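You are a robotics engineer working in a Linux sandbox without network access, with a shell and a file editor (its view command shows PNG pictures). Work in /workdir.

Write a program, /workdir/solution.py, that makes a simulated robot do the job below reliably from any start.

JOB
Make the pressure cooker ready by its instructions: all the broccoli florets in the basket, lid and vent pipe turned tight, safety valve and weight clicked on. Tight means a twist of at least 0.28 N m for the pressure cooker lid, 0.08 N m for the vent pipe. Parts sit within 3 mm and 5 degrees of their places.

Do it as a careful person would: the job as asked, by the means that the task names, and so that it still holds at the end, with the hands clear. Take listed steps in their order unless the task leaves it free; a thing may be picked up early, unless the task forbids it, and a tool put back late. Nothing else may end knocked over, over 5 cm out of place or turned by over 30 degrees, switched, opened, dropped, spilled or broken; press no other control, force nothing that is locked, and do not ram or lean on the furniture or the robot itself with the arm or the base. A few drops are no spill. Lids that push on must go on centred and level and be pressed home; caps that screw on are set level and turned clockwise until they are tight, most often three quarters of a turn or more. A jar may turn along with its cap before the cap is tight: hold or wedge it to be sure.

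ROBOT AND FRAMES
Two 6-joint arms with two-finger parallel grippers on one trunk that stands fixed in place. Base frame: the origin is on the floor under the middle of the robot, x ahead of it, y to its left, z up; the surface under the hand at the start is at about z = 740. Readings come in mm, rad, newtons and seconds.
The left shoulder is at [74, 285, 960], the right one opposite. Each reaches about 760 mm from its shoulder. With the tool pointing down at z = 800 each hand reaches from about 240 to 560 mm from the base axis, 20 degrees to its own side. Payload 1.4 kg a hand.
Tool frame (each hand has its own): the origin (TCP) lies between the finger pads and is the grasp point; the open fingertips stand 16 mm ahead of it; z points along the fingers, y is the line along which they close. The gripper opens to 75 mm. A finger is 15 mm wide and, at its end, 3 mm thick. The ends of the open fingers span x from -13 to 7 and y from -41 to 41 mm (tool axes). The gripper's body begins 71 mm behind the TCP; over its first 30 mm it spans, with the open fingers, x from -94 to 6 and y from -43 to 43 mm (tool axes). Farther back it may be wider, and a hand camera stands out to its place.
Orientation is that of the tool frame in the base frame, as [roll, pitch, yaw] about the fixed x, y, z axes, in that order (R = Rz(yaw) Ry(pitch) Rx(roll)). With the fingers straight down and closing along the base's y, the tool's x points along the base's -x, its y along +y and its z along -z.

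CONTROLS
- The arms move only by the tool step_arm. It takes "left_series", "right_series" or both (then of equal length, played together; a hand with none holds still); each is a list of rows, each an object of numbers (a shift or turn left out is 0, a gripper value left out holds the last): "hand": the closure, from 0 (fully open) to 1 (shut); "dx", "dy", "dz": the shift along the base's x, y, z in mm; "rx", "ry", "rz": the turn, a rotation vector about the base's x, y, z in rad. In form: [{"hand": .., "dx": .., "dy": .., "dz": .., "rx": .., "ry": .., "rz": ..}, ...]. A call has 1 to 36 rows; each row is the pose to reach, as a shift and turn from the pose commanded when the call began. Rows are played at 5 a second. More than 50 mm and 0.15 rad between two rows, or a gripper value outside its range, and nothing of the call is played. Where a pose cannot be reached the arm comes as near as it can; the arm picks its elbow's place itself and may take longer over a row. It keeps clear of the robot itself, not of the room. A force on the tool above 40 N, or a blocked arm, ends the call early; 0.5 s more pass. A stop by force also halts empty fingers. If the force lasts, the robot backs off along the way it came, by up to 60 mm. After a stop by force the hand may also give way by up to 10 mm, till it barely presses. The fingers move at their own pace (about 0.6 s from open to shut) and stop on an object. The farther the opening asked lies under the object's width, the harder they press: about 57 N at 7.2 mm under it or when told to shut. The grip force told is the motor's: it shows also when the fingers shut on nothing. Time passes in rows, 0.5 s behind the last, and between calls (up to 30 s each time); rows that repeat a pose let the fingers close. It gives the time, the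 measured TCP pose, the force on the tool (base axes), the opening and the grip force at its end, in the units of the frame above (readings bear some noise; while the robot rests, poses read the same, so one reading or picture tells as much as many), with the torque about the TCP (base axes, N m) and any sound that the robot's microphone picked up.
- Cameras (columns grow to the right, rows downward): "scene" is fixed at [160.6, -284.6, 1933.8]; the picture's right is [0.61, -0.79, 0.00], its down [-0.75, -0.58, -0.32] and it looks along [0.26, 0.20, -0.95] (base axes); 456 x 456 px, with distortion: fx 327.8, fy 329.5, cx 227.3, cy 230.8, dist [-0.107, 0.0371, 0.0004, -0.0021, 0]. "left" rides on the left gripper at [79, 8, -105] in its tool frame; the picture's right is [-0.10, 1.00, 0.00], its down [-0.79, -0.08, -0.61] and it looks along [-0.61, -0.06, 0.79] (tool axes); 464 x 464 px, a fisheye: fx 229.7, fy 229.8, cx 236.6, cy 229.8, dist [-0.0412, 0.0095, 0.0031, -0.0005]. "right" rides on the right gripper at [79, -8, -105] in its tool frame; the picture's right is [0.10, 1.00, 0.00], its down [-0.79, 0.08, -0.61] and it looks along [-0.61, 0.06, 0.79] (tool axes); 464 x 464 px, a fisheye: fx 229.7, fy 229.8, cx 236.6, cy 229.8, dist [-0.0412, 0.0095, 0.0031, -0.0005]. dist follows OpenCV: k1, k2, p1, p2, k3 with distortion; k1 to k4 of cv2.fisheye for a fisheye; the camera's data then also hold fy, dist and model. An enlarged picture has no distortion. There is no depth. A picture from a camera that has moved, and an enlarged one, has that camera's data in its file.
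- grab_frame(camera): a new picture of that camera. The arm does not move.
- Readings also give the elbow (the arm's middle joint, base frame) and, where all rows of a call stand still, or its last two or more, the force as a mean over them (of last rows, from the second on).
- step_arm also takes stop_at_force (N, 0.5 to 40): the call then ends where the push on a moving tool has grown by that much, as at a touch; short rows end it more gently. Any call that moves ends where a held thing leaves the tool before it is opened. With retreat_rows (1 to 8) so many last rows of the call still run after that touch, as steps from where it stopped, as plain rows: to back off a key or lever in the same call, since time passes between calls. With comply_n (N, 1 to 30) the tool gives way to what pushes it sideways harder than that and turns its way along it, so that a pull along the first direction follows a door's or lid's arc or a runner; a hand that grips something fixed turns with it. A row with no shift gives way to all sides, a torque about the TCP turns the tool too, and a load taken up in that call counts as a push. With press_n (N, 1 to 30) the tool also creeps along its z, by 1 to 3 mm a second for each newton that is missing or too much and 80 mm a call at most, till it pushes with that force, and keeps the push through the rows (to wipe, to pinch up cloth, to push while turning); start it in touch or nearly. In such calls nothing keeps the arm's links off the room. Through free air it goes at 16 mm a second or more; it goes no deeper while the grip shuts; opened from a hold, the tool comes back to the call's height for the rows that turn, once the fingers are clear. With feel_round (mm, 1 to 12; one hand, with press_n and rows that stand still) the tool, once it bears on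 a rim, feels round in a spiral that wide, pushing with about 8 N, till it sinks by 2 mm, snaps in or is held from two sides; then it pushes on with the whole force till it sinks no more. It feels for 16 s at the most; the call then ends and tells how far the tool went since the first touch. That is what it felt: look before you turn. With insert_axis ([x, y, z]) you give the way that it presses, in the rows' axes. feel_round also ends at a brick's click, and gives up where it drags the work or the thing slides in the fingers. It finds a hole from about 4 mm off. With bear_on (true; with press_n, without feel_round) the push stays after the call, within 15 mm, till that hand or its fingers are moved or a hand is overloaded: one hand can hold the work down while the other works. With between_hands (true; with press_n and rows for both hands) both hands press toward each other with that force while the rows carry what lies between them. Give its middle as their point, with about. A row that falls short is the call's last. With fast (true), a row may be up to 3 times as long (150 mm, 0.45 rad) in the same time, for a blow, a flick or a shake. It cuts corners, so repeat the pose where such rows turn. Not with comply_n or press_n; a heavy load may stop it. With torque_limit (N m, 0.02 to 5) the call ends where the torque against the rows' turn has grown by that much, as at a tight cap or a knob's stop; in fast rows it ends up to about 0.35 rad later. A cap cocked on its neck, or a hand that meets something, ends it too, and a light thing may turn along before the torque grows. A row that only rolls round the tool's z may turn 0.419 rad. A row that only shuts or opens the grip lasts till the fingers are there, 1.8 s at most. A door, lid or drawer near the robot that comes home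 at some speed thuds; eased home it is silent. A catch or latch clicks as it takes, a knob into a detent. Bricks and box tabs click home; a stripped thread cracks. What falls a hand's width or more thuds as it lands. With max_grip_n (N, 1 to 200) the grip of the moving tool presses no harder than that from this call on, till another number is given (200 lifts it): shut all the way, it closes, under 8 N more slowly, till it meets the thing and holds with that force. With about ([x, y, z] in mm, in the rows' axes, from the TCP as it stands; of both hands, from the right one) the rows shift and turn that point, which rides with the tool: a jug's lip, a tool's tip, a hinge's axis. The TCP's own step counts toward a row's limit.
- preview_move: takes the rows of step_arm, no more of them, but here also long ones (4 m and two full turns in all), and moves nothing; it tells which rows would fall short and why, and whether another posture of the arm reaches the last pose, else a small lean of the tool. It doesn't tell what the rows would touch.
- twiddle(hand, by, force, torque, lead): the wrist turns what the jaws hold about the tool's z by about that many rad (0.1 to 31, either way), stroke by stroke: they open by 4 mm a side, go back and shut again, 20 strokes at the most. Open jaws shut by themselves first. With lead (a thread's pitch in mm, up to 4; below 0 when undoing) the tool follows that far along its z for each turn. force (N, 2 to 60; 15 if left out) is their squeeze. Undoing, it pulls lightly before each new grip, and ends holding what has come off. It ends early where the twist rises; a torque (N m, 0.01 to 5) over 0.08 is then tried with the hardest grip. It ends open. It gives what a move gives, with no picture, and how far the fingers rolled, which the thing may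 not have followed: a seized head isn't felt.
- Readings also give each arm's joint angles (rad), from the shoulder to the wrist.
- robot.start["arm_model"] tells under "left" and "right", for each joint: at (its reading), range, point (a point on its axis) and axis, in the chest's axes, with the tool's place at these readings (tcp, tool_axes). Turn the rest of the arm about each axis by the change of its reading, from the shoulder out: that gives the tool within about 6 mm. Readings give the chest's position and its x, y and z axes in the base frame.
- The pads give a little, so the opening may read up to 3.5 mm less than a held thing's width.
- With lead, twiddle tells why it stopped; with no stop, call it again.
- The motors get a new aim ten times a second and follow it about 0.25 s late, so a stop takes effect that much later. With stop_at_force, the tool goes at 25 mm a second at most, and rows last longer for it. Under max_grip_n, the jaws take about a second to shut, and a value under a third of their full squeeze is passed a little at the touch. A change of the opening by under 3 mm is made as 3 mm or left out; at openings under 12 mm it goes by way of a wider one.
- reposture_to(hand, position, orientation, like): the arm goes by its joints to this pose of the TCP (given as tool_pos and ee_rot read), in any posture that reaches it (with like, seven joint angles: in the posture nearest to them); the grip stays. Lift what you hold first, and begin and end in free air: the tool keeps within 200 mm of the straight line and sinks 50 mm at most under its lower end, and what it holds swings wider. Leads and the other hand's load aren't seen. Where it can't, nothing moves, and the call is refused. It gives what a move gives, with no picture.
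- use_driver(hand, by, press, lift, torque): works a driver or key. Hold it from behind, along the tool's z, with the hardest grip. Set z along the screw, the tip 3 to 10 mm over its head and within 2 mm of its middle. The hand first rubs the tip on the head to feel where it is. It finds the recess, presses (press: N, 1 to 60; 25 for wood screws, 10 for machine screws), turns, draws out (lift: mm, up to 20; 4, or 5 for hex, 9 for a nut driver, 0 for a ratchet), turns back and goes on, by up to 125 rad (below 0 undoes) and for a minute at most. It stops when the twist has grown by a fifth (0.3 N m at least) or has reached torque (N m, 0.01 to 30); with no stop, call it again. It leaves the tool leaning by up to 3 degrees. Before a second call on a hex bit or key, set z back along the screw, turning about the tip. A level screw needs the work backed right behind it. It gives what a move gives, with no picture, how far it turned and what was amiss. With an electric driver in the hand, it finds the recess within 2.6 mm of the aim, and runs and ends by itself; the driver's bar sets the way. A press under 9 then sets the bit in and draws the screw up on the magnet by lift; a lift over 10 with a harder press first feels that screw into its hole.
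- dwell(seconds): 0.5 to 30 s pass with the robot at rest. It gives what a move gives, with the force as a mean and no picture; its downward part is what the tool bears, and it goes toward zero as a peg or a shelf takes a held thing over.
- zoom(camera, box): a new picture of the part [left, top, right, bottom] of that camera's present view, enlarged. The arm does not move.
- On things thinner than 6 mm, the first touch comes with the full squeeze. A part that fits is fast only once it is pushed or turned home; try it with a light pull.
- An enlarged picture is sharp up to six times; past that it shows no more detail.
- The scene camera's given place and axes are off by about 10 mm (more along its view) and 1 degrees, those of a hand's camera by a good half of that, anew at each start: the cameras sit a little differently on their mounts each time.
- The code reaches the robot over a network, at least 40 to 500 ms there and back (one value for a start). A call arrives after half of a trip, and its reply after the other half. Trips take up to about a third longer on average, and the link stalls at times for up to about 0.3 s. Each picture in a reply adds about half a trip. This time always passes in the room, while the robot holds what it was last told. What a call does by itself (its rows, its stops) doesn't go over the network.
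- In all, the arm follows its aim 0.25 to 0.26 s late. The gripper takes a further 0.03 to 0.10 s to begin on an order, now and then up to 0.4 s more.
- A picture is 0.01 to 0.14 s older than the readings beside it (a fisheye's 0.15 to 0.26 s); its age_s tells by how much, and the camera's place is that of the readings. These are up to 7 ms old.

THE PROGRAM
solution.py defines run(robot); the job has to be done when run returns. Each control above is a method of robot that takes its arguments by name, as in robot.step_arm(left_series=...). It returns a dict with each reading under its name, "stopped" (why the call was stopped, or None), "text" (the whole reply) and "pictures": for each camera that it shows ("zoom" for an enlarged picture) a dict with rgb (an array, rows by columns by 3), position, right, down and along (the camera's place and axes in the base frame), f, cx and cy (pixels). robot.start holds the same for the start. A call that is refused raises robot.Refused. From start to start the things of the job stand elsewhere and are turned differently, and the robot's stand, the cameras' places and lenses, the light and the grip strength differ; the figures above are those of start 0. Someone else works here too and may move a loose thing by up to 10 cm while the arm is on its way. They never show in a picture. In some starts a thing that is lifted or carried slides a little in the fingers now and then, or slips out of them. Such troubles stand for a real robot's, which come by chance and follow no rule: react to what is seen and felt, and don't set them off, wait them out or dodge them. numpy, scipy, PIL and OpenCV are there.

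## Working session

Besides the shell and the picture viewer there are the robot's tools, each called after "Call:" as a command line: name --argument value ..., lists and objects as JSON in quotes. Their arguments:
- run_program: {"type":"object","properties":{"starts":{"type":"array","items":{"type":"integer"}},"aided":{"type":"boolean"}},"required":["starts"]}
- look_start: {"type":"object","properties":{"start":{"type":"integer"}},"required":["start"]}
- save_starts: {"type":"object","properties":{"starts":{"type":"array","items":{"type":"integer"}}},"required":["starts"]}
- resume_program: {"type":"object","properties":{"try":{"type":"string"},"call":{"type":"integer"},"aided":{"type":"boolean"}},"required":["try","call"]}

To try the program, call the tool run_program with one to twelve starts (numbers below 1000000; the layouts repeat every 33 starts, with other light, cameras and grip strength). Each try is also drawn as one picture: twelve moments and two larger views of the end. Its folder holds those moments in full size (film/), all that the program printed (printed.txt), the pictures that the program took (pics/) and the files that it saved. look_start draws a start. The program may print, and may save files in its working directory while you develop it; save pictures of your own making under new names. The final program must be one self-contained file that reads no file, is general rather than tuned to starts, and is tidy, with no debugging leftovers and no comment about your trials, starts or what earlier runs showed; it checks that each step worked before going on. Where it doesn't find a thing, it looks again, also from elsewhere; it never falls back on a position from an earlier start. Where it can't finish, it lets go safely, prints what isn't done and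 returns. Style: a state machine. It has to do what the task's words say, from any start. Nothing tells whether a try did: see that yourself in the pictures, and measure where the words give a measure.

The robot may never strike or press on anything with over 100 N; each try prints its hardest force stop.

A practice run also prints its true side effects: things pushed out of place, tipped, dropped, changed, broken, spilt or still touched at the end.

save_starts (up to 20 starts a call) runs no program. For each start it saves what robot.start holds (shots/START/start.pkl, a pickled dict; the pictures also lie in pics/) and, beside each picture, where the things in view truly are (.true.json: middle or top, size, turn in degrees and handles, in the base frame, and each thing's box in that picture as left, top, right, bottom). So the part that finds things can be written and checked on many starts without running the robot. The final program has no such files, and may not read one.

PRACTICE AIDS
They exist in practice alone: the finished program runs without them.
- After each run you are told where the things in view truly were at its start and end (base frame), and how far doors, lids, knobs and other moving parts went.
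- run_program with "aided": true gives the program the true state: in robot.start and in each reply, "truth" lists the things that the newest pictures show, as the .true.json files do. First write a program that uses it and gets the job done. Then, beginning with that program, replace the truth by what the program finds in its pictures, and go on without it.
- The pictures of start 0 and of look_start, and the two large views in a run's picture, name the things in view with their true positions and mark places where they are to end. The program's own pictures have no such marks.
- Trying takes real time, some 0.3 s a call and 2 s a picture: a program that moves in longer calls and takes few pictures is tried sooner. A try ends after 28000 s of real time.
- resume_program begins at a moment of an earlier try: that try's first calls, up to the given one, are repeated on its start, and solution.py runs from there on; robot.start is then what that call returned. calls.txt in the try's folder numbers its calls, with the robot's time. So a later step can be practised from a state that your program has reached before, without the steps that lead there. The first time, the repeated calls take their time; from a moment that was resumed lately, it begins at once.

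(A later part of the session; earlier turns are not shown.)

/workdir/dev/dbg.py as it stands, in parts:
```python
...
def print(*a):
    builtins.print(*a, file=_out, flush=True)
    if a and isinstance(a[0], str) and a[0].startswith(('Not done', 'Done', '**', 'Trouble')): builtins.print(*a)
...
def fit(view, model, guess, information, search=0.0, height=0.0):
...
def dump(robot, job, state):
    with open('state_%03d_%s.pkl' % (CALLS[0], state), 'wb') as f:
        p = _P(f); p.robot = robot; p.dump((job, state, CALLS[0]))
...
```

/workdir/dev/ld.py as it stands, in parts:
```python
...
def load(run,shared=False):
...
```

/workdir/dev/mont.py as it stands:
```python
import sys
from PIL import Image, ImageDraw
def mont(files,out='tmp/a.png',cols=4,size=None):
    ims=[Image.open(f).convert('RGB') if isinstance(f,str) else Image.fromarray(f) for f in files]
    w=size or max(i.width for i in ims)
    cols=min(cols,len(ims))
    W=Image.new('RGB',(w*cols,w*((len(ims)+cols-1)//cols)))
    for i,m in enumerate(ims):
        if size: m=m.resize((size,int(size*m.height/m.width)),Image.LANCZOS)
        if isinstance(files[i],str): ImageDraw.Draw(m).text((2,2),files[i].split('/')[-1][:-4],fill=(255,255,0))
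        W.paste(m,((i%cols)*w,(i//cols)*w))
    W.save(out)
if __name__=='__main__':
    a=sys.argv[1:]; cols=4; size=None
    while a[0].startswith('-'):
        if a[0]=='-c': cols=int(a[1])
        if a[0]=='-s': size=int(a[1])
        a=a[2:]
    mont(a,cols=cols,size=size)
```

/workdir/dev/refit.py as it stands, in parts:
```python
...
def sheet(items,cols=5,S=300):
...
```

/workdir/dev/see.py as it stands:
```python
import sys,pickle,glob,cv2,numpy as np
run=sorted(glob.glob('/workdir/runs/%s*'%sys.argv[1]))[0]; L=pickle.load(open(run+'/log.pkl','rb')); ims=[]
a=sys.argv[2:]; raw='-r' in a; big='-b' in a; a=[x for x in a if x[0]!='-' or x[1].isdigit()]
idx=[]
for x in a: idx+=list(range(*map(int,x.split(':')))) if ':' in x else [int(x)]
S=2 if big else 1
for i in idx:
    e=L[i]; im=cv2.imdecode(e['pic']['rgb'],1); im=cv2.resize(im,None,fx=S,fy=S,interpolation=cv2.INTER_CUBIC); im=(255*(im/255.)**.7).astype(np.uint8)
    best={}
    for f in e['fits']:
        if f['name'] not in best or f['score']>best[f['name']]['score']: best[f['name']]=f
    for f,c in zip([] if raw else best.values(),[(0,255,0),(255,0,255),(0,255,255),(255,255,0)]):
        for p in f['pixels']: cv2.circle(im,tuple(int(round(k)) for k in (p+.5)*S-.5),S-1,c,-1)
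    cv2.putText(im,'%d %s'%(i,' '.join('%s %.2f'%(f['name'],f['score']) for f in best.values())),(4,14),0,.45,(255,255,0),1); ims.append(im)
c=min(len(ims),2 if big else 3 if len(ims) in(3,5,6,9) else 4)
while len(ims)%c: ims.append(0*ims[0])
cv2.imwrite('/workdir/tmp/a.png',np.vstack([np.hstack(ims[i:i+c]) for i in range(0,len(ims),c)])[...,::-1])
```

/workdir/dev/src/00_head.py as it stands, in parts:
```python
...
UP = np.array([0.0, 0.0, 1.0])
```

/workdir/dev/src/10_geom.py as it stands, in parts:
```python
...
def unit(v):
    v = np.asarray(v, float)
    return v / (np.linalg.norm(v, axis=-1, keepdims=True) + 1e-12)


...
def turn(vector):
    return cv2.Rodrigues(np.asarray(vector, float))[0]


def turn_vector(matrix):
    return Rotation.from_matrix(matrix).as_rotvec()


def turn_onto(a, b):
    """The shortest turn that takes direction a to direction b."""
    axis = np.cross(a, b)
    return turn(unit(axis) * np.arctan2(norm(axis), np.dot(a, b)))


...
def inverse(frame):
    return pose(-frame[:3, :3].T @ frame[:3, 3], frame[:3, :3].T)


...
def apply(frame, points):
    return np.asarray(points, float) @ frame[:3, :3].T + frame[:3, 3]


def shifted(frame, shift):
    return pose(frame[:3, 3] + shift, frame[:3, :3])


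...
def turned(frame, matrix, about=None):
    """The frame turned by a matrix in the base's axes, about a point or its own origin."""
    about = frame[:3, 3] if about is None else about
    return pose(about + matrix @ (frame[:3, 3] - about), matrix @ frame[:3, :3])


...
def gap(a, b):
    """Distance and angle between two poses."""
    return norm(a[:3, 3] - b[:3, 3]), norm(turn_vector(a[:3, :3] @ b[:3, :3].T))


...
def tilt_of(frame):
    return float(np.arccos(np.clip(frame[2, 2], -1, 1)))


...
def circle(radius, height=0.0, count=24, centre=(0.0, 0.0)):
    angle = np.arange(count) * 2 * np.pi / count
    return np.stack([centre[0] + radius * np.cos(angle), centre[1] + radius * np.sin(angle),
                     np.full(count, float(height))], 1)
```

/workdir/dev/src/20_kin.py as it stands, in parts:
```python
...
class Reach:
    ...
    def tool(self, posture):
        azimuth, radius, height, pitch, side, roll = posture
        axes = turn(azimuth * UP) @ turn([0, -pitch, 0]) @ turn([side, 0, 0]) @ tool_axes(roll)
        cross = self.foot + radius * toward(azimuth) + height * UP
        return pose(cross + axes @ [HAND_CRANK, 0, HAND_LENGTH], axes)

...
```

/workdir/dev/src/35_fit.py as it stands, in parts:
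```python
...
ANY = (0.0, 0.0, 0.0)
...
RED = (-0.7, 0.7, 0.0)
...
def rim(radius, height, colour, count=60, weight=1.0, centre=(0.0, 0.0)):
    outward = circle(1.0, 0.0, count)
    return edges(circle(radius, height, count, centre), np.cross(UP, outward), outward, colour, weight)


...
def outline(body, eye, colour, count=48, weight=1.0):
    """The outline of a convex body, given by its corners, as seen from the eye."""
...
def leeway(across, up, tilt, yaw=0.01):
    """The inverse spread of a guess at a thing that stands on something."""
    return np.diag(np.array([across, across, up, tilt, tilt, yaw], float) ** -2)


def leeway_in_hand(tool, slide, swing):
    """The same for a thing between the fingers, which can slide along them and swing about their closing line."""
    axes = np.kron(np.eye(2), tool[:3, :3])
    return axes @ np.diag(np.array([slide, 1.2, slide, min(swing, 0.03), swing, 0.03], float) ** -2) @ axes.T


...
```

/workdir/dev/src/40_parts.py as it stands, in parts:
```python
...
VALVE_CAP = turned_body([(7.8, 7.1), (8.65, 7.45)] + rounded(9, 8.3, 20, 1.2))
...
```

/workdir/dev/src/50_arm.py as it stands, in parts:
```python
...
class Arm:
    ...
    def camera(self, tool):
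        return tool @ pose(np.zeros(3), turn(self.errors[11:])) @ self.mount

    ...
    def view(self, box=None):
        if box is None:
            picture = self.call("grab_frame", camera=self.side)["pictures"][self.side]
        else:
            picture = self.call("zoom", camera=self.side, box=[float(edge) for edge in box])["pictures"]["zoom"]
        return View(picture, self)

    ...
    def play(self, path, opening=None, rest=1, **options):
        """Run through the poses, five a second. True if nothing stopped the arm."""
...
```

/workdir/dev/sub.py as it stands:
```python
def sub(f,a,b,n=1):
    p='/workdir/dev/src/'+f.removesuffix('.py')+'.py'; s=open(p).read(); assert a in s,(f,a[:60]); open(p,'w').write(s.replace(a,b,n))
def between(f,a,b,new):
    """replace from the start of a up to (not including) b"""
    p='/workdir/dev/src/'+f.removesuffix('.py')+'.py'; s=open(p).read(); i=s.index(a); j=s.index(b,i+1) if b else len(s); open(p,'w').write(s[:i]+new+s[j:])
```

```bash
cd /workdir && cat > tmp/ed.py <<'E'
import sys; sys.path.insert(0,'/workdir/dev')
from sub import *
between('50_arm','''        found = fit(view, lambda eye: fingers''','''    def play(''','''        shifts = [(*across, along) for across in circle(8, 0, 4)[:, :2] for along in range(-32, 33, 16)]
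        fits = [fit(view, lambda eye: fingers, shifted(view.tool, view.camera[:3, :3] @ shift),
                    leeway(14, 14, 0.008, 0.008), search=10) for shift in shifts]
        found = max(fits, key=lambda one: one.score)
        if found.score > 0.5:
            self.mount = inverse(found.frame) @ view.camera
        return found.score > 0.5

''')
E
python3 tmp/ed.py; grep -n "put_lid call" runs/026_start7/debug.txt | head -2; awk '/== put_lid/{f=1} f' runs/026_start7/debug.txt | head -24 | cut -c1-200
```

```text
145:== put_lid call 362 cpu 19
179:== put_lid call 415 cpu 22
== put_lid call 362 cpu 19
   plan lid: left cost 18.8 lean 52 roll 31 spot (array([625., 186., 740.]), '')
   #120 lid s0.48 v1.00 at [671.8 476.1 742.9] tilt [-0.7 -1. ] d [6.  4.4 2.9] true [665.0, 478.0, 769.0] y-56 t0 err [ 6.4 -2.4  2.9]
   #121 lid s0.39 v1.00 at [673.1 475.  744. ] tilt [-1.1 -1.9] d [ 1.3 -0.8  1.9] true [665.0, 478.0, 769.0] y-56 t0 err [ 7.5 -3.9  4. ]
   #122 lid s0.55 v0.81 at [673.5 474.6 743.1] tilt [-0.2  0.1] d [-11.5 -20.4   3.1] true [665.0, 478.0, 769.0] y-56 t0 err [ 8.4 -3.3  3.1]
   plan lid: left cost 18.8 lean 52 roll -28 spot (array([625., 186., 740.]), '')
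   #123 lid s0.54 v1.00 at [672.7 470.8 742.9] tilt [-0.9  0.6] d [-0.8 -3.8 -0.2] true [665.0, 478.0, 769.0] y-56 t0 err [ 7.2 -6.9  2.9]
   #124 lid s0.49 v1.00 at [672.7 469.8 742.6] tilt [-1.1  0.6] d [ 0.3 -1.3  0.6] true [665.0, 478.0, 769.0] y-56 t0 err [ 7.1 -7.9  2.6]
   shut 42.2 force 50.9 moved [ 1.  -0.4  2. ] F [2.5 1.  1. ]
   #125 lid s0.52 v0.76 at [660.8 468.7 760.3] tilt [-1.8  2.2] d [-1.   0.7 -0.6] true [653.0, 476.0, 783.0] y-56 t2 err [ 6.8 -6.2  6.2]
   #125 lid s0.52 v0.76 at [661.  468.8 760.2] tilt [-1.8  2.2] d [-4.1  1.9 -0.4] true [653.0, 476.0, 783.0] y-56 t2 err [ 7.1 -6.1  6.2]
   #126 lid s0.49 v0.74 at [622.1 190.1 765.7] tilt [ 0.7 -1.3] d [-0.7  0.3 -0.1] true [619.0, 195.0, 790.0] y-48 t5 err [ 3.4 -5.5  4.7]
   #126 lid s0.49 v0.74 at [622.1 190.1 765.7] tilt [ 0.7 -1.3] d [-4.1  0.9  0.4] true [619.0, 195.0, 790.0] y-48 t5 err [ 3.5 -5.5  4.7]
   #126 lid s0.49 v0.74 at [622.  190.1 765.7] tilt [ 0.7 -1.3] d [ 2.7 -0.4 -1. ] true [619.0, 195.0, 790.0] y-48 t5 err [ 3.4 -5.5  4.7]
   plan lid: left cost 4.2 lean 30 roll 1 spot None
   #127 lid s0.62 v1.00 at [629.8 183.4 740.6] tilt [0.1 0.4] d [ 4.8 -2.6  0.6] true [627.0, 192.0, 769.0] y-47 t0 err [ 2.9 -8.4  0.6]
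   #128 lid s0.64 v0.95 at [629.8 184.2 740.8] tilt [-0.   0.5] d [-0.   0.7  0.3] true [627.0, 192.0, 769.0] y-47 t0 err [ 2.8 -7.6  0.8]
   shut 42.8 force 51.1 moved [-0.1 -0.3 -0. ] F [-3.2  0.5 -0.9]
   #129 lid s0.61 v0.84 at [620.2 186.1 763.1] tilt [1.  0.3] d [-0.3  0.2  0.9] true [617.0, 193.0, 789.0] y-47 t1 err [ 3.7 -6.8  3.1]
   #129 lid s0.61 v0.84 at [620.1 186.1 763.1] tilt [1.  0.3] d [-3.7  0.8  1.1] true [617.0, 193.0, 789.0] y-47 t1 err [ 3.6 -6.8  3.1]
   #129 lid s0.61 v0.84 at [620.2 186.  763.2] tilt [1.2 0.2] d [ 3.1 -0.4  0.6] true [617.0, 193.0, 789.0] y-47 t1 err [ 3.8 -6.8  3.2]
   #129 lid s0.60 v0.84 at [620.2 186.1 763.1] tilt [0.9 0.3] d [-8.7  1.7  0.8] true [617.0, 193.0, 789.0] y-47 t1 err [ 3.6 -6.8  3.1]
   #130 lid s0.56 v0.84 at [463.2 290.2 880.5] tilt [ 1.4 -0.9] d [0.8 0.2 0.5] true [457.0, 292.0, 907.0] y-23 t1 err [ 6.9 -2.2  2.5]
   #130 lid s0.56 v0.85 at [463.3 290.3 880.5] tilt [ 1.4 -0.8] d [-2.3 -0.6  0.6] true [457.0, 292.0, 907.0] y-23 t1 err [ 7.  -2.1  2.5]
```

```bash
cd /workdir && awk '/== put_lid/{f=1} f' runs/026_start7/debug.txt | grep -E 'pot s|Trouble|plan|==' | head -24 | cut -c1-200; python3 dev/see.py 026_start7 130 121 123 127 129 137
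```

```text
== put_lid call 362 cpu 19
   plan lid: left cost 18.8 lean 52 roll 31 spot (array([625., 186., 740.]), '')
   plan lid: left cost 18.8 lean 52 roll -28 spot (array([625., 186., 740.]), '')
   plan lid: left cost 4.2 lean 30 roll 1 spot None
Trouble: the pot is not where it was.
== recover call 403 cpu 21
   #132 pot s0.60 v0.93 at [429.6 412.2 738.7] tilt [ 0.6 -1.6] d [-0.2  2.8  0.6] true [428.0, 412.0, 797.0] y-158 t0 err [ 2.3 -1.4 -1.3]
== put_lid call 415 cpu 22
   plan lid: left cost 4.2 lean 30 roll 2 spot None
   #136 pot s0.75 v0.06 at [428.5 413.  739. ] tilt [ 0.6 -1.8] d [-1.1  0.8  0.2] true [428.0, 412.0, 797.0] y-158 t0 err [ 1.1 -0.8 -1.1]
Trouble: the pot is not where it was.
== recover call 429 cpu 22
   #138 pot s0.61 v0.94 at [430.  413.5 738.9] tilt [ 0.4 -2.4] d [0.4 1.3 0.2] true [428.0, 412.0, 797.0] y-158 t0 err [ 2.4 -0.9 -1.2]
== put_lid call 441 cpu 23
   plan lid: left cost 4.3 lean 30 roll 2 spot None
   #142 pot s0.74 v0.06 at [430. 414. 739.] tilt [ 0.4 -2.3] d [0.  0.6 0.1] true [428.0, 412.0, 797.0] y-158 t0 err [ 2.5 -0.2 -1.1]
Trouble: the pot is not where it was.
== recover call 453 cpu 24
   #144 pot s0.63 v0.93 at [430.6 414.4 739.3] tilt [ 0.1 -3.1] d [0.6 0.9 0.4] true [428.0, 412.0, 797.0] y-158 t0 err [ 2.8 -0.8 -0.8]
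== put_lid call 465 cpu 24
   plan lid: left cost 4.3 lean 30 roll 2 spot None
   #148 pot s0.59 v0.06 at [428.7 414.1 739.2] tilt [ 0.1 -3.2] d [-2.  -0.3 -0.1] true [428.0, 412.0, 797.0] y-158 t0 err [ 0.8 -1.2 -0.9]
Trouble: the pot is not where it was.
== finish call 479 cpu 25
```

View /workdir/tmp/a.png

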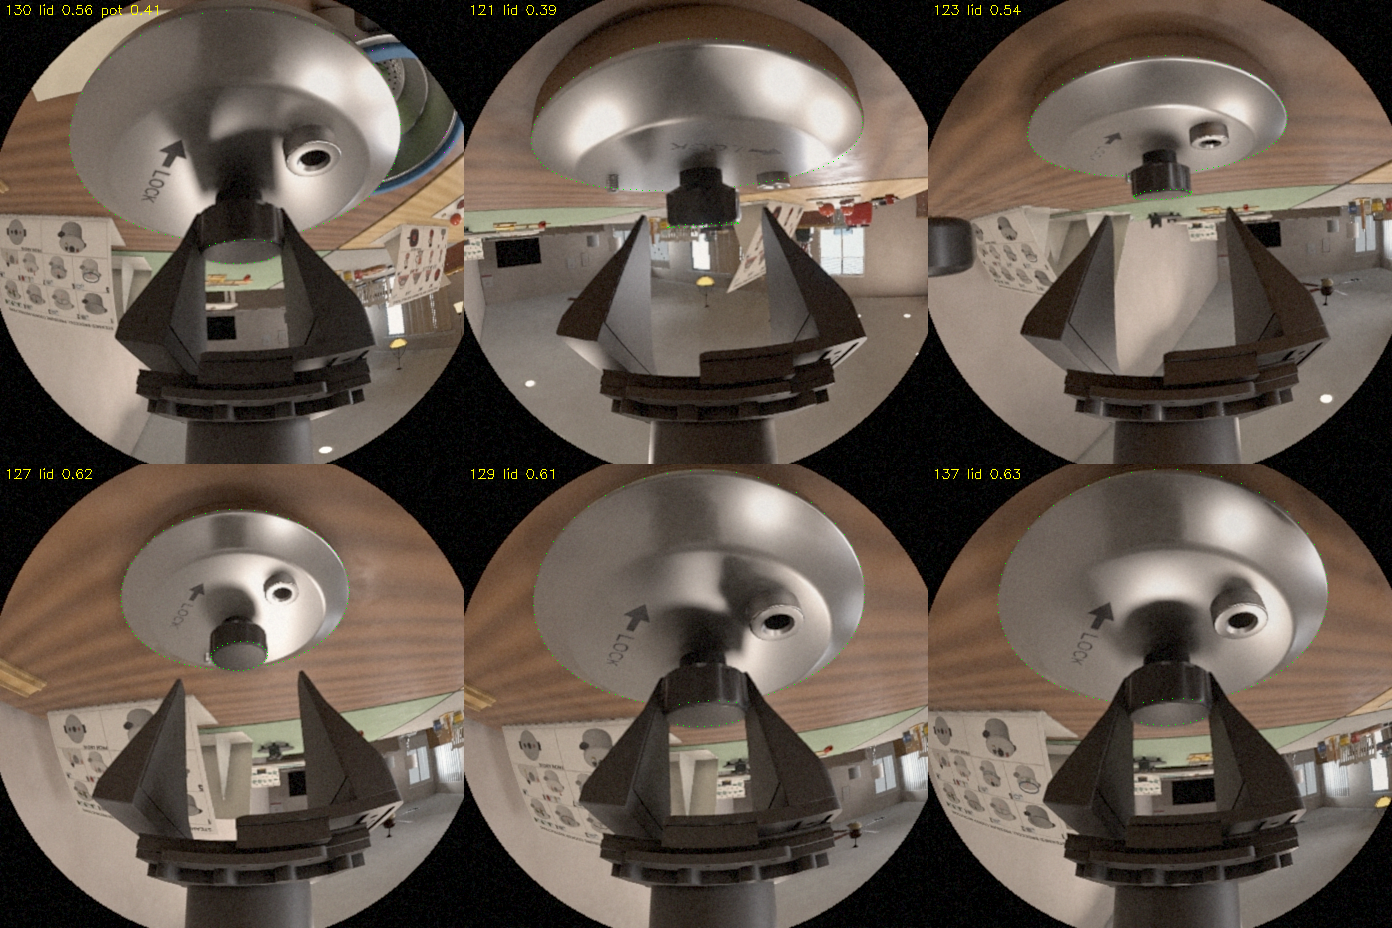

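```bash
cd /workdir && awk '/== put_valve/{f=1} f' runs/026_start10/debug.txt | grep -v '^   #' | head -60 | cut -c1-200
```

```text
== put_valve call 540 cpu 41
   plan safety valve: left cost 0.9 lean 0 roll 23 spot None
   shut 15.6 force 50.8 moved [ 0.2  0.7 -0.3] F [ 0.2  0.5 -0.4]
   miss [-0.6  1.1 20.6] [-0.4 -0.3] 0.52
   miss [-0.8 -0.9 17.2] [0.4 0.7] 0.55
   miss [-0.7 -0.7 15.6] [0.4 0.3] 0.51
   miss [ 0.   0.5 14.9] [ 0.1 -0.3] 0.51
   on lid [-0.2  0.1 -1.7] z 899.8 [463.  250.2] F [ 1.  -1.   4.2] T [-110.   10.    0.] roll -77 open 16.3
   miss [-0.9 -0.2 17.1] [1.4 3.2] 0.53
   miss [ 1.2  0.1 16.9] [-1.4 -3.3] 0.6
   miss [-1.1 -0.2 16.1] [-0.1 -0.7] 0.57
   miss [-0.1 -0.6 14.3] [ 0.4 -0.4] 0.55
   ~~ ['the left tool went since the first touch: [-0.1, -0.2, 0.0]']
   on lid [-0.7  0.4 -1.6] z 898.9 [462.1 249.1] F [ 1.8 -1.5  9. ] T [-40. -10.  10.] roll -76 open 16.3
   miss [ 1.7  1.3 17.3] [-0.8 -0.7] 0.59
   miss [ 1.1 -0.5 16.7] [-1.3 -3.7] 0.57
   miss [-1.4  0.5 15.4] [-0.3 -0.4] 0.59
   miss [ 0.6  0.1 14.1] [0.6 0.2] 0.47
   ~~ ['the left tool went since the first touch: [-0.2, 0.0, 0.0]']
   on lid [-0.2  0.8 -0.3] z 898.8 [462.1 248.2] F [ 1.6 -0.9  9.3] T [  0. -10.  30.] roll -75 open 16.3
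   miss [ 0.8  1.5 16.6] [ 0.2 -0.4] 0.59
   miss [ 0.4  1.3 16.2] [ 0.3 -0.3] 0.57
   miss [ 0.3  0.4 16.7] [-1.  -3.3] 0.55
   miss [-0.6 -0.1 14.7] [-0.4 -0. ] 0.65
   ~~ ['the left tool went since the first touch: [1.9, 6.5, -1.6]']
   on lid [-2.4 -0.   1.5] z 899.9 [463.  258.5] F [ 1.9 -5.9  9.5] T [-110.   60.   10.] roll -75 open 16.3
Trouble: the safety valve does not go onto its seat.
== recover call 616 cpu 47
   shut 16.3 force 51.3 moved [-0.  -0.   0.1] F [ 1.4 -0.9  0.1]
   lid [  0.    0.  104.5] 0.40285397291243746 127.41723696513334
== put_valve call 626 cpu 48
   plan safety valve: left cost 0.8 lean 0 roll -13 spot None
   shut 15.6 force 51.6 moved [-0.9  0.3 -0.7] F [ 1.6 -0.8  1.5]
   miss [ 1.2  2.  19.1] [-0.8 -0.5] 0.56
   miss [-0.4 -1.4 19.6] [-4.8 -5.1] 0.51
   miss [-0.3  0.3 16.3] [-0.1  0.1] 0.62
   on lid [-0.3  0.6  2.3] z 899.5 [464.5 258. ] F [ 3.1 -4.3  9. ] T [  0.  70. -20.] roll -71 open 16.3
   miss [ 0.1  0.1 17. ] [ 0.3 -1. ] 0.6
   ~~ ['the left tool went since the first touch: [-0.2, 0.1, -0.4]']
   on lid [-0.2  0.5  2.3] z 900.0 [463.4 259.6] F [ 2.6 -5.2  8.9] T [-80.  90.   0.] roll -73 open 16.3
   miss [-1.  -0.9 19.6] [ 0.  -0.4] 0.62
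   miss [ 0.7 -0.4 15.3] [-0.  -0.4] 0.67
   miss [ 1.  -0.2 13.8] [-0.3 -0.1] 0.47
   miss [ 0.   0.3 14.4] [-0.2  0.1] 0.45
   ~~ ['the left tool went since the first touch: [-0.2, -0.4, -0.5]']
   on lid [-1.7 -0.   3.3] z 900.5 [462.6 260.8] F [ 3.9 -4.2  8.8] T [  0. -60.  20.] roll -72 open 16.3
   miss [ 0.6  0.1 19.6] [-0.1 -0.7] 0.59
   ~~ ['the left tool went since the first touch: [-0.4, 0.1, -0.9]']
   on lid [-0.3  0.2  2.8] z 900.3 [462.1 261.3] F [ 4.7 -5.8  7.1] T [-30.   0.   0.] roll -73 open 16.3
Trouble: the safety valve does not go onto its seat.
== recover call 686 cpu 51
   shut 16.3 force 51.1 moved [-0.  -0.   0.1] F [-0.4 -0.2 -0.8]
   lid [  0.    0.  104.6] 0.360044293039585 127.69027770710315
== put_valve call 698 cpu 53
   plan safety valve: left cost 0.9 lean 0 roll -23 spot None
   shut 15.4 force 51.0 moved [-0.   0.  -0.1] F [-0.3 -0.1  0.9]
   miss [ 2.5  0.6 18.8] [-1.   0.2] 0.57
   miss [-1.1 -0.4 17.1] [ 1. -0.] 0.47
   miss [-1.6  0.1 16.3] [ 0.6 -0.4] 0.54
   miss [-0.1  0.4 14.8] [-0.2 -0.1] 0.56
```

```bash
cd /workdir && awk '/== put_valve/{f=1} f' runs/026_start10/debug.txt | grep '^   #' | awk '{k=$1 $2; if(k!=p) print; p=k}' | head -34 | cut -c1-190
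```

```text
   #168 valve s0.80 v1.00 at [228.3 455.  738.9] tilt [-0.  0.] d [-1.1 -1.  -1.1] true [227.0, 453.0, 750.0] y-38 t0 err [ 1.3  2.  -1.1]
   #169 valve s0.78 v1.00 at [227.9 454.6 739.1] tilt [-0.1  0.1] d [-0.4 -0.3  0.1] true [227.0, 453.0, 750.0] y-38 t0 err [ 0.9  1.7 -0.9]
   #170 valve s0.78 v1.00 at [228.4 454.  739.7] tilt [0.1 0.3] d [ 0.5 -0.7  0.7] true [227.0, 453.0, 750.0] y-38 t0 err [ 1.4  1.  -0.3]
   #171 valve s0.70 v0.52 at [229.1 455.6 766.2] tilt [-0.2 -1.1] d [ 0.9  2.4 -2.3] true [227.0, 452.0, 779.0] y-38 t0 err [ 2.1  3.4 -2.8]
   #172 lid s0.59 v0.93 at [431.5 295.8 845.1] tilt [-0.1 -0.3] d [-1.4  1.7 -0.3] true [429.0, 292.0, 874.0] y125 t0 err [2.4 3.7 0.1]
   #173 valve s0.61 v0.52 at [463.6 252.  900.2] tilt [0.2 0.2] d [0.2 0.5 0.5] true [460.0, 249.0, 911.0] y159 t9 err [ 3.6  3.  -0.8]
   #173 socket s0.52 v0.51 at [462.6 253.  879.6] tilt [-0.1 -0.3] d [0.8 0.  0.1] 
   #174 valve s0.72 v0.54 at [463.2 254.1 896.8] tilt [-0.3 -1.1] d [0.1 1.  1.7] true [459.0, 250.0, 906.0] y160 t10 err [4.1 3.9 0.8]
   #174 socket s0.55 v0.20 at [461.8 250.  879.6] tilt [-0.1 -0.3] d [-0.8 -3.1  0. ] 
   #175 valve s0.76 v0.54 at [463.1 253.8 895.1] tilt [-0.4 -0.6] d [0.1 0.2 0.5] true [459.0, 249.0, 904.0] y160 t9 err [4.1 4.7 1.1]
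   #175 socket s0.51 v0.22 at [462.  250.9 879.6] tilt [-0.1 -0.3] d [-0.6 -2.1  0. ] 
   #176 valve s0.76 v0.54 at [462.8 253.1 894.6] tilt [-0.3  0. ] d [-0.  -0.2 -0.1] true [459.0, 248.0, 903.0] y160 t9 err [3.7 5.1 1.6]
   #176 socket s0.51 v0.37 at [462.7 253.6 879.7] tilt [-0.1 -0.3] d [0.  0.5 0.1] 
   #177 lid s0.59 v0.91 at [431.8 296.2 845.1] tilt [-0.1 -0.3] d [ 0.4  0.4 -0.2] true [429.0, 292.0, 874.0] y125 t0 err [2.8 4.  0.1]
   #178 valve s0.70 v0.54 at [463.3 254.  877.7] tilt [-0.  -0.5] d [-0.   0.4  0.8] true [459.0, 249.0, 886.0] y160 t10 err [4.3 4.9 1.7]
   #179 lid s0.60 v0.93 at [431.2 295.8 845.7] tilt [-0.1 -0.5] d [-0.6 -0.4  0.6] true [429.0, 292.0, 874.0] y125 t0 err [2.2 3.6 0.7]
   #180 valve s0.74 v0.56 at [463.1 252.9 898.1] tilt [-0.1  0. ] d [ 0.  -0.4 -0.6] true [459.0, 248.0, 906.0] y160 t10 err [4.1 4.9 2.1]
   #180 socket s0.53 v0.35 at [462.4 253.1 880. ] tilt [-0.1 -0.5] d [ 0.  -0.4  0.1] 
   #181 valve s0.72 v0.54 at [461.6 253.6 895.7] tilt [-0.1 -0.9] d [-0.   0.1 -0. ] true [457.0, 248.0, 905.0] y160 t6 err [4.6 5.5 0.7]
   #181 socket s0.60 v0.48 at [462.8 253.9 880. ] tilt [-0.1 -0.5] d [0.4 0.8 0. ] 
   #182 valve s0.74 v0.54 at [463.3 253.  896.2] tilt [-0.3  0.2] d [ 0.1 -0.   0.1] true [459.0, 249.0, 905.0] y161 t9 err [4.3 4.  1.2]
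   #182 socket s0.57 v0.31 at [462.4 252.6 880.1] tilt [-0.1 -0.5] d [-0.4 -1.3  0.1] 
   #183 valve s0.74 v0.54 at [462.2 253.1 894.4] tilt [-0.6 -0.2] d [0.2 0.1 0.3] true [458.0, 249.0, 902.0] y160 t10 err [4.1 4.  2.4]
   #183 socket s0.55 v0.20 at [461.8 250.1 880.1] tilt [-0.1 -0.5] d [-0.6 -2.5  0. ] 
   #184 lid s0.61 v0.91 at [430.8 296.1 844. ] tilt [0.2 0.3] d [-0.8  0.8 -1.9] true [429.0, 292.0, 874.0] y125 t0 err [ 1.9  4.3 -1. ]
   #185 valve s0.63 v0.54 at [462.6 253.7 877. ] tilt [-0.5 -2.7] d [-0.2  0.  -0. ] true [459.0, 248.0, 886.0] y160 t13 err [3.5 5.3 0.9]
   #186 lid s0.60 v0.92 at [431.  296.7 845.5] tilt [ 0.  -0.2] d [0.2 0.6 1.5] true [429.0, 292.0, 874.0] y125 t0 err [2.  4.6 0.5]
   #187 valve s0.74 v0.54 at [461.2 252.3 897.3] tilt [0.6 0.7] d [ 0.  -0.  -0.1] true [457.0, 247.0, 905.0] y160 t9 err [4.3 5.5 2.3]
   #187 socket s0.59 v0.51 at [462.5 254.1 880. ] tilt [ 0.  -0.2] d [ 0.6 -0.1  0.1] 
   #188 valve s0.73 v0.54 at [461.4 254.2 895.4] tilt [-0.   0.4] d [0.1 0.1 0.2] true [457.0, 249.0, 903.0] y160 t10 err [4.4 5.2 2.4]
   #188 socket s0.57 v0.37 at [462.7 253.9 880.1] tilt [ 0.  -0.2] d [ 0.3 -0.3  0.1] 
   #189 valve s0.74 v0.56 at [464.2 253.8 895.5] tilt [0.2 0.2] d [-0.3 -0.2 -0.5] true [461.0, 250.0, 903.0] y160 t13 err [3.3 3.8 2.5]
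   #189 socket s0.59 v0.19 at [461.6 251.1 880.1] tilt [ 0.  -0.2] d [-1.1 -2.7  0. ] 
   #190 valve s0.76 v0.54 at [462.2 253.6 894.1] tilt [-0.5 -0.6] d [0.3 0.3 0.5] true [458.0, 249.0, 900.0] y161 t14 err [4.1 4.5 4.1]
```

```bash
cd /workdir && awk '/== put_valve/{f=1} f' runs/026_start10/debug.txt | grep -E '^   #.*valve|==' | awk '{k=$1 $2; if(k!=p) print; p=k}' | sed -n '18,70p' | sed 's/ at \[[^]]*\]//; s/ d \[[^]]*\]//' | cut -c1-150; python3 dev/see.py 026_start10 170 171 173 176 178 185 -r
```

```text
   #189 valve s0.74 v0.56 tilt [0.2 0.2] true [461.0, 250.0, 903.0] y160 t13 err [3.3 3.8 2.5]
   #190 valve s0.76 v0.54 tilt [-0.5 -0.6] true [458.0, 249.0, 900.0] y161 t14 err [4.1 4.5 4.1]
   #192 valve s0.66 v0.54 tilt [-0.3 -2.5] true [459.0, 249.0, 887.0] y160 t16 err [3.7 4.1 1. ]
   #194 valve s0.75 v0.54 tilt [-0.1  0.4] true [458.0, 247.0, 903.0] y161 t13 err [4.  6.4 3.8]
   #195 valve s0.75 v0.54 tilt [-0.1  0.3] true [458.0, 248.0, 903.0] y160 t13 err [4.5 5.6 3.6]
   #196 valve s0.78 v0.52 tilt [-0.2  0.3] true [458.0, 249.0, 902.0] y160 t13 err [4.2 6.  3.5]
   #197 valve s0.81 v0.52 tilt [0.6 0.2] true [459.0, 250.0, 900.0] y161 t16 err [4.  5.5 5.1]
   #199 valve s0.65 v0.54 tilt [-0.7  0. ] true [461.0, 256.0, 887.0] y161 t16 err [2.7 7.9 4.1]
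== recover call 616 cpu 47
   #200 valve s0.80 v0.56 tilt [-0.5  0.1] true [380.0, 148.0, 772.0] y-125 t15 err [1.1 3.7 5.2]
== put_valve call 626 cpu 48
   #202 valve s0.80 v1.00 tilt [0.1 0.1] true [378.0, 148.0, 750.0] y-126 t0 err [ 4.   1.5 -1.2]
   #203 valve s0.80 v1.00 tilt [0.2 0.1] true [378.0, 148.0, 750.0] y-126 t0 err [ 4.5  2.2 -1.3]
   #204 valve s0.66 v0.52 tilt [-0.8  1. ] true [377.0, 148.0, 778.0] y-125 t1 err [ 5.9  1.3 -1.9]
   #206 valve s0.63 v0.54 tilt [0.2 0.6] true [461.0, 255.0, 910.0] y-177 t10 err [ 3.9  4.7 -1.2]
   #207 valve s0.71 v0.54 tilt [ 0.1 -1.2] true [460.0, 259.0, 905.0] y-177 t11 err [4.  4.4 1. ]
   #208 valve s0.76 v0.54 tilt [ 0.  -0.3] true [462.0, 257.0, 901.0] y-176 t18 err [3.  4.8 5. ]
   #210 valve s0.73 v0.54 tilt [-0.8 -1.5] true [461.0, 257.0, 888.0] y-177 t20 err [4.1 6.  3.1]
   #212 valve s0.76 v0.54 tilt [-0.5  0.6] true [460.0, 257.0, 902.0] y-176 t17 err [3.9 6.5 5.1]
   #214 valve s0.71 v0.54 tilt [-0.7 -0.2] true [461.0, 257.0, 887.0] y-177 t18 err [2.9 7.6 4.7]
   #216 valve s0.77 v0.54 tilt [0.1 0.3] true [461.0, 259.0, 905.0] y-176 t18 err [3.3 6.2 4.6]
   #217 valve s0.81 v0.54 tilt [0.1 0.3] true [460.0, 259.0, 900.0] y-175 t18 err [3.3 4.7 5.3]
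   #218 valve s0.82 v0.54 tilt [0.6 0.3] true [460.0, 259.0, 899.0] y-176 t18 err [3.3 4.4 4.8]
   #219 valve s0.82 v0.54 tilt [0.6 0. ] true [461.0, 259.0, 900.0] y-176 t18 err [3.3 4.6 4.3]
   #221 valve s0.73 v0.54 tilt [-2.9 -0.2] true [461.0, 259.0, 889.0] y-177 t19 err [2.4 6.7 3. ]
   #223 valve s0.73 v0.54 tilt [0.2 0.6] true [460.0, 257.0, 905.0] y-175 t18 err [3.4 6.6 4.7]
   #225 valve s0.73 v0.54 tilt [-2.4  1.2] true [460.0, 258.0, 888.0] y-177 t17 err [2.8 8.1 4.2]
== recover call 686 cpu 51
   #226 valve s0.77 v0.54 tilt [-0.9 -0.4] true [381.0, 157.0, 771.0] y-103 t17 err [1.  3.  5.8]
== put_valve call 698 cpu 53
   #228 valve s0.80 v1.00 tilt [0.2 0.1] true [378.0, 157.0, 750.0] y-99 t0 err [ 4.1  0.9 -1.4]
   #229 valve s0.80 v1.00 tilt [0.1 0.1] true [378.0, 157.0, 750.0] y-99 t0 err [ 4.2  0.2 -1.5]
   #230 valve s0.65 v0.52 tilt [-0.8  0.8] true [378.0, 156.0, 778.0] y-99 t0 err [ 5.   0.5 -2.6]
   #232 valve s0.63 v0.52 tilt [0.5 0.8] true [461.0, 259.0, 909.0] y-144 t10 err [ 4.1  4.4 -0.6]
   #233 valve s0.76 v0.54 tilt [-0.4 -1. ] true [461.0, 262.0, 906.0] y-144 t11 err [4.2 4.8 0.7]
   #234 valve s0.75 v0.56 tilt [-0.6 -0.5] true [462.0, 262.0, 905.0] y-143 t11 err [3.9 5.2 0.9]
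   #235 valve s0.77 v0.56 tilt [-0.   0.1] true [462.0, 260.0, 903.0] y-143 t11 err [3.6 6.  1.5]
   #237 valve s0.64 v0.54 tilt [-0.1 -0.7] true [461.0, 260.0, 886.0] y-143 t11 err [4.5 6.5 1.7]
   #239 valve s0.76 v0.56 tilt [-0.1  0.4] true [461.0, 260.0, 906.0] y-143 t10 err [3.8 5.3 1.7]
   #240 valve s0.75 v0.56 tilt [-0.5 -0. ] true [460.0, 261.0, 905.0] y-143 t11 err [4.2 4.4 1.4]
   #241 valve s0.77 v0.56 tilt [-0. -0.] true [463.0, 261.0, 901.0] y-144 t15 err [3.  3.7 3.6]
   #242 valve s0.77 v0.56 tilt [-0.7 -0.2] true [461.0, 261.0, 901.0] y-144 t15 err [3.8 3.9 3.1]
   #244 valve s0.71 v0.54 tilt [ 0.8 -3.3] true [462.0, 260.0, 887.0] y-145 t18 err [3.4 5.6 2.3]
   #246 valve s0.75 v0.56 tilt [0.  1.3] true [460.0, 259.0, 902.0] y-144 t14 err [3.7 6.  4. ]
   #247 valve s0.75 v0.54 tilt [-0.2  0.7] true [462.0, 261.0, 902.0] y-144 t15 err [3.5 4.4 3.8]
   #248 valve s0.76 v0.56 tilt [-0.2  0.5] true [462.0, 262.0, 902.0] y-144 t15 err [3.4 4.8 3.4]
   #250 valve s0.65 v0.54 tilt [0.6 0.1] true [462.0, 261.0, 887.0] y-145 t15 err [4.  7.6 2.7]
   #252 valve s0.78 v0.54 tilt [0.  0.4] true [462.0, 264.0, 905.0] y-144 t15 err [3.5 5.  3.4]
   #253 valve s0.75 v0.56 tilt [-0.4  0.2] true [461.0, 263.0, 903.0] y-144 t16 err [4.1 4.1 3.6]
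   #254 valve s0.75 v0.56 tilt [-0.5 -0.3] true [461.0, 262.0, 901.0] y-145 t16 err [3.9 5.  4.4]
   #255 valve s0.77 v0.54 tilt [-0.1  0.1] true [462.0, 261.0, 900.0] y-145 t16 err [3.4 4.8 4.3]
   #257 valve s0.62 v0.54 tilt [-0.9 -3. ] true [462.0, 261.0, 887.0] y-147 t19 err [3.9 6.1 2.9]
== recover call 766 cpu 57
```

View /workdir/tmp/a.png

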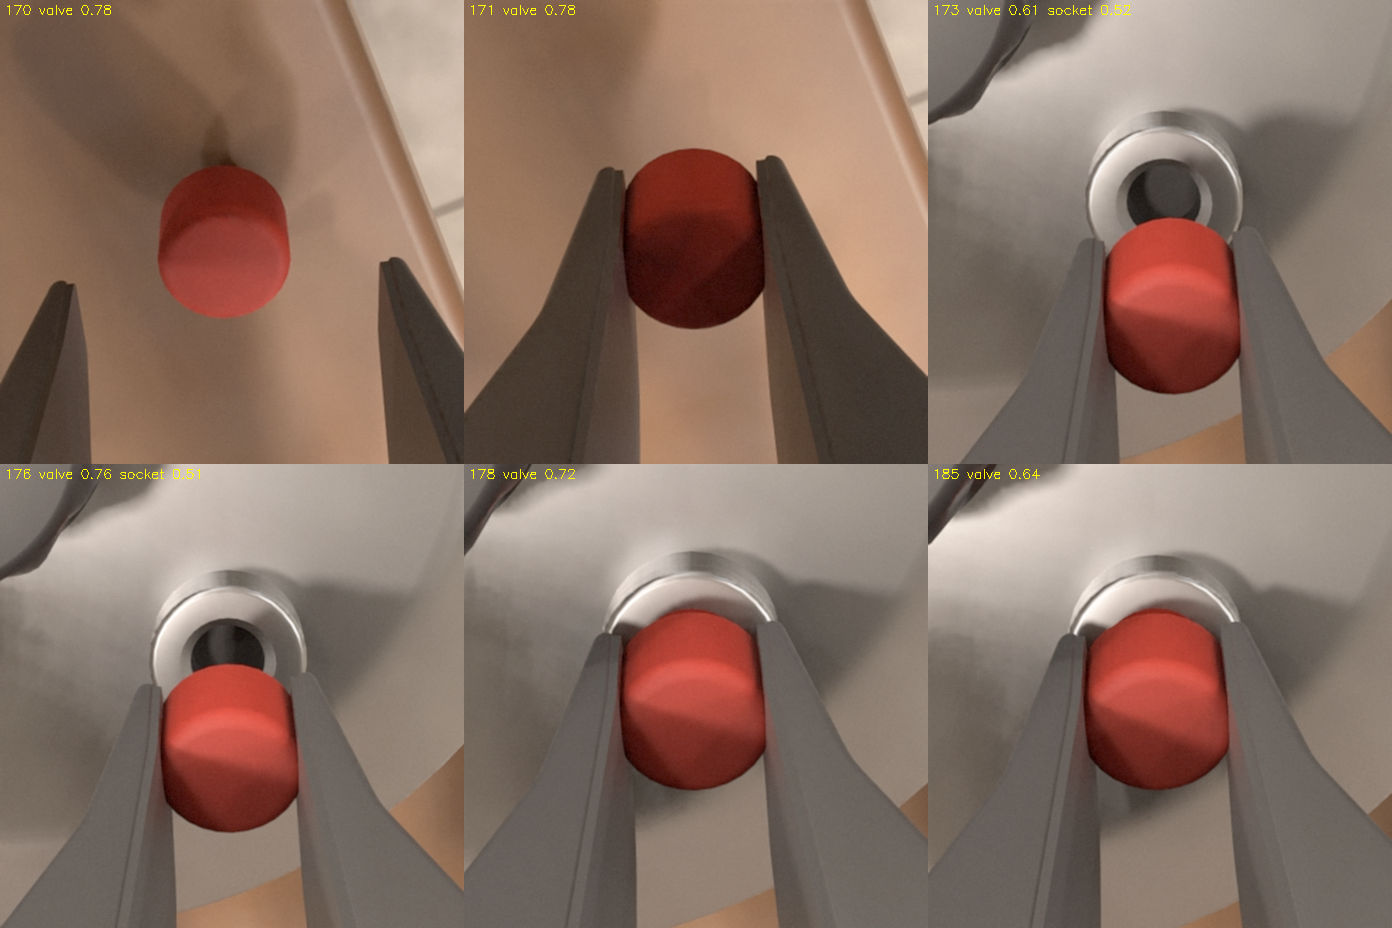

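```bash
cd /workdir && cat > tmp/f6.py <<'E'
exec(open('dev/ld.py').read())
C=[]
for r in [x[5:] for x in sorted(glob.glob('runs/02[246]_start*'))]:
    if r=='026_start9': continue
    for i,e in enumerate(load(r)):
        for n in('valve','pipe','weight'):
            fs=[f for f in e['fits'] if f['name']==n]; ts=[t for t in e['truth'] or [] if t['name'].split()[-1]==n]
            if len(fs)==5 and ts and e['opening']<33:
                e['pic']['rgb']=None
                f=max(fs,key=lambda f:f['score']-.2*gap(f['frame'],fs[0]['guess'])[1])
                C.append((n,r,i,e['v'],f['frame'],fs[0]['guess'],ts[0],f['score']))
for n in('valve','pipe','weight'):
    d=np.array([(np.degrees(tilt_of(c[4])),c[6]['tilt']) for c in C if c[0]==n and c[6]['tilt']<40 and c[1]!='026_start10x'])
    print(n,len(d),np.percentile(d[:,0]-d[:,1],[0,5,25,50,75,95,100]))
    print([(c[1],c[2],round(np.degrees(tilt_of(c[4]))),c[6]['tilt']) for c in C if c[0]==n and abs(np.degrees(tilt_of(c[4]))-c[6]['tilt'])>3.5 and not(n=='valve' and c[1]=='026_start10')])
pickle.dump([(n,r,i,v.rgb,f,g,t,s) for n,r,i,v,f,g,t,s in C],open('tmp/held.pkl','wb'))
E
python3 tmp/f6.py
```

```text
valve 136 [-27.21 -21.73 -15.33  -8.74  -2.58   6.03  11.05]
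[('022_start11', 180, 11, 0), ('022_start11', 182, 5, 11), ('022_start11', 183, 2, 7), ('022_start11', 185, 2, 6), ('022_start2', 150, 5, 1), ('022_start2', 153, 1, 10), ('022_start2', 155, 1, 9), ('024_start3', 114, 5, 0), ('024_start3', 116, 0, 5), ('024_start41', 27, 6, 0), ('024_start41', 125, 10, 0), ('024_start41', 127, 0, 10), ('024_start5', 133, 6, 0), ('024_start5', 136, 1, 9), ('024_start5', 137, 5, 9), ('024_start5', 138, 1, 5), ('024_start5', 139, 1, 5), ('024_start5', 142, 1, 5), ('024_start5', 144, 1, 5), ('024_start5', 145, 1, 5), ('024_start6', 39, 4, 0), ('026_start34', 183, 5, 0), ('026_start34', 186, 2, 10), ('026_start34', 187, 1, 9), ('026_start34', 188, 1, 9), ('026_start34', 189, 1, 8), ('026_start34', 190, 3, 8), ('026_start34', 192, 5, 12), ('026_start34', 194, 0, 7), ('026_start34', 195, 2, 6), ('026_start34', 196, 2, 6)]
pipe 53 [-3.16 -2.11 -0.39  0.28  0.81  1.56  5.32]
[('022_start2', 109, 85, 90), ('024_start5', 100, 5, 0), ('026_start10', 142, 85, 90), ('026_start34', 153, 84, 90)]
weight 48 [-2.84 -2.22 -1.06 -0.27  1.04  2.15  3.61]
[('024_start3', 130, 4, 0)]
```

```bash
cd /workdir && cat > tmp/f7.py <<'E'
exec(open('dev/ld.py').read())
C=[]
for r in [x[5:] for x in sorted(glob.glob('runs/02[246]_start*'))]:
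    if r=='026_start9': continue
    k=0
    for i,e in enumerate(load(r)):
        fs=[f for f in e['fits'] if f['name']=='valve']; ts=[t for t in e['truth'] or [] if t['name'].split()[-1]=='valve']
        if len(fs)==5 and ts and e['opening']<33 and ts[0]['tilt']<40:
            k+=1
            if k<9: C.append((r,i,e['v'],fs[0]['frame'],ts[0]))
print(len(C))
def test(model,pen=.2,show=False,swing_lee=.06):
    out=[];items=[]
    for r,i,v,f,t in C:
        g=turned(f,turn_onto(f[:3,2],-v.tool[:3,2]),apply(f,14*UP)); pinch,across=apply(v.tool,8*UP),v.tool[:3,1]
        fits=[fit(v,model,turned(g,turn(s*across),pinch),leeway_in_hand(v.tool,3,swing_lee),6,14.) for s in(0,-.08,.08,-.2,.2)]
        b=max(fits,key=lambda o:o.score-pen*gap(o.frame,g)[1])
        sw=np.degrees(turn_vector(b.frame[:3,:3]@g[:3,:3].T)@across)
        out.append((np.degrees(tilt_of(b.frame))-t['tilt'],sw,b.score,np.degrees(tilt_of(g))-t['tilt']))
        items.append((v,apply(b.frame,model(apply(inverse(b.frame),v.eye))[:,:3]),'%s %d e%.0f t%d sw%.0f'%(r,i,np.degrees(tilt_of(b.frame)),t['tilt'],sw)))
    out=np.array(out); q=[0,5,25,50,75,95,100]
    print('err',np.percentile(out[:,0],q).round(1),'swing',np.percentile(out[:,1],q).round(1),'score %.2f %.2f'%(out[:,2].min(),out[:,2].mean()))
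    if show: print('rigid',np.percentile(out[:,3],q).round(1)); sheet(items[::3][:20])
    return out
def with_top(w,rr=8.65,h=19.65,cap=None):
    cap=VALVE_CAP if cap is None else cap
    def m(eye):
        rows=rim(rr,h,ANY,48,w); rows=rows[rows[:,6:8]@unit(eye[:2])>0.35]
        return np.vstack([outline(cap,eye,RED),rows])
    return m
if __name__=='__main__':
    test(valve_edges)
    for w in(.7,1.5): test(with_top(w),show=w>1)
E
python3 tmp/f7.py
```

```text
52
err [-9.7 -6.9 -3.9 -1.2  0.4  5.1 10.2] swing [-11.4 -11.1  -5.2  -4.6  -0.4   2.   11.3] score 0.54 0.72
err [-4.4 -4.2 -3.4 -2.5  1.6  4.6  5.3] swing [-5.6 -5.1 -4.3 -3.6 -2.4 -0.5 10.3] score 0.43 0.59
err [-4.2 -4.1 -3.4 -2.5  1.5  4.4  5.2] swing [-5.6 -5.1 -4.3 -3.5 -2.4  0.1 13.5] score 0.38 0.52
rigid [-0.8 -0.8 -0.3  0.3  0.9  2.2 14.8]Traceback (most recent call last):
  File "/workdir/tmp/f7.py", line 33, in <module>
    for w in(.7,1.5): test(with_top(w),show=w>1)
                      ~~~~^^^^^^^^^^^^^^^^^^^^^^
  File "/workdir/tmp/f7.py", line 23, in test
    if show: print('rigid',np.percentile(out[:,3],q).round(1)); sheet(items[::3][:20])
                                                                ^^^^^
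NameError: name 'sheet' is not defined
```

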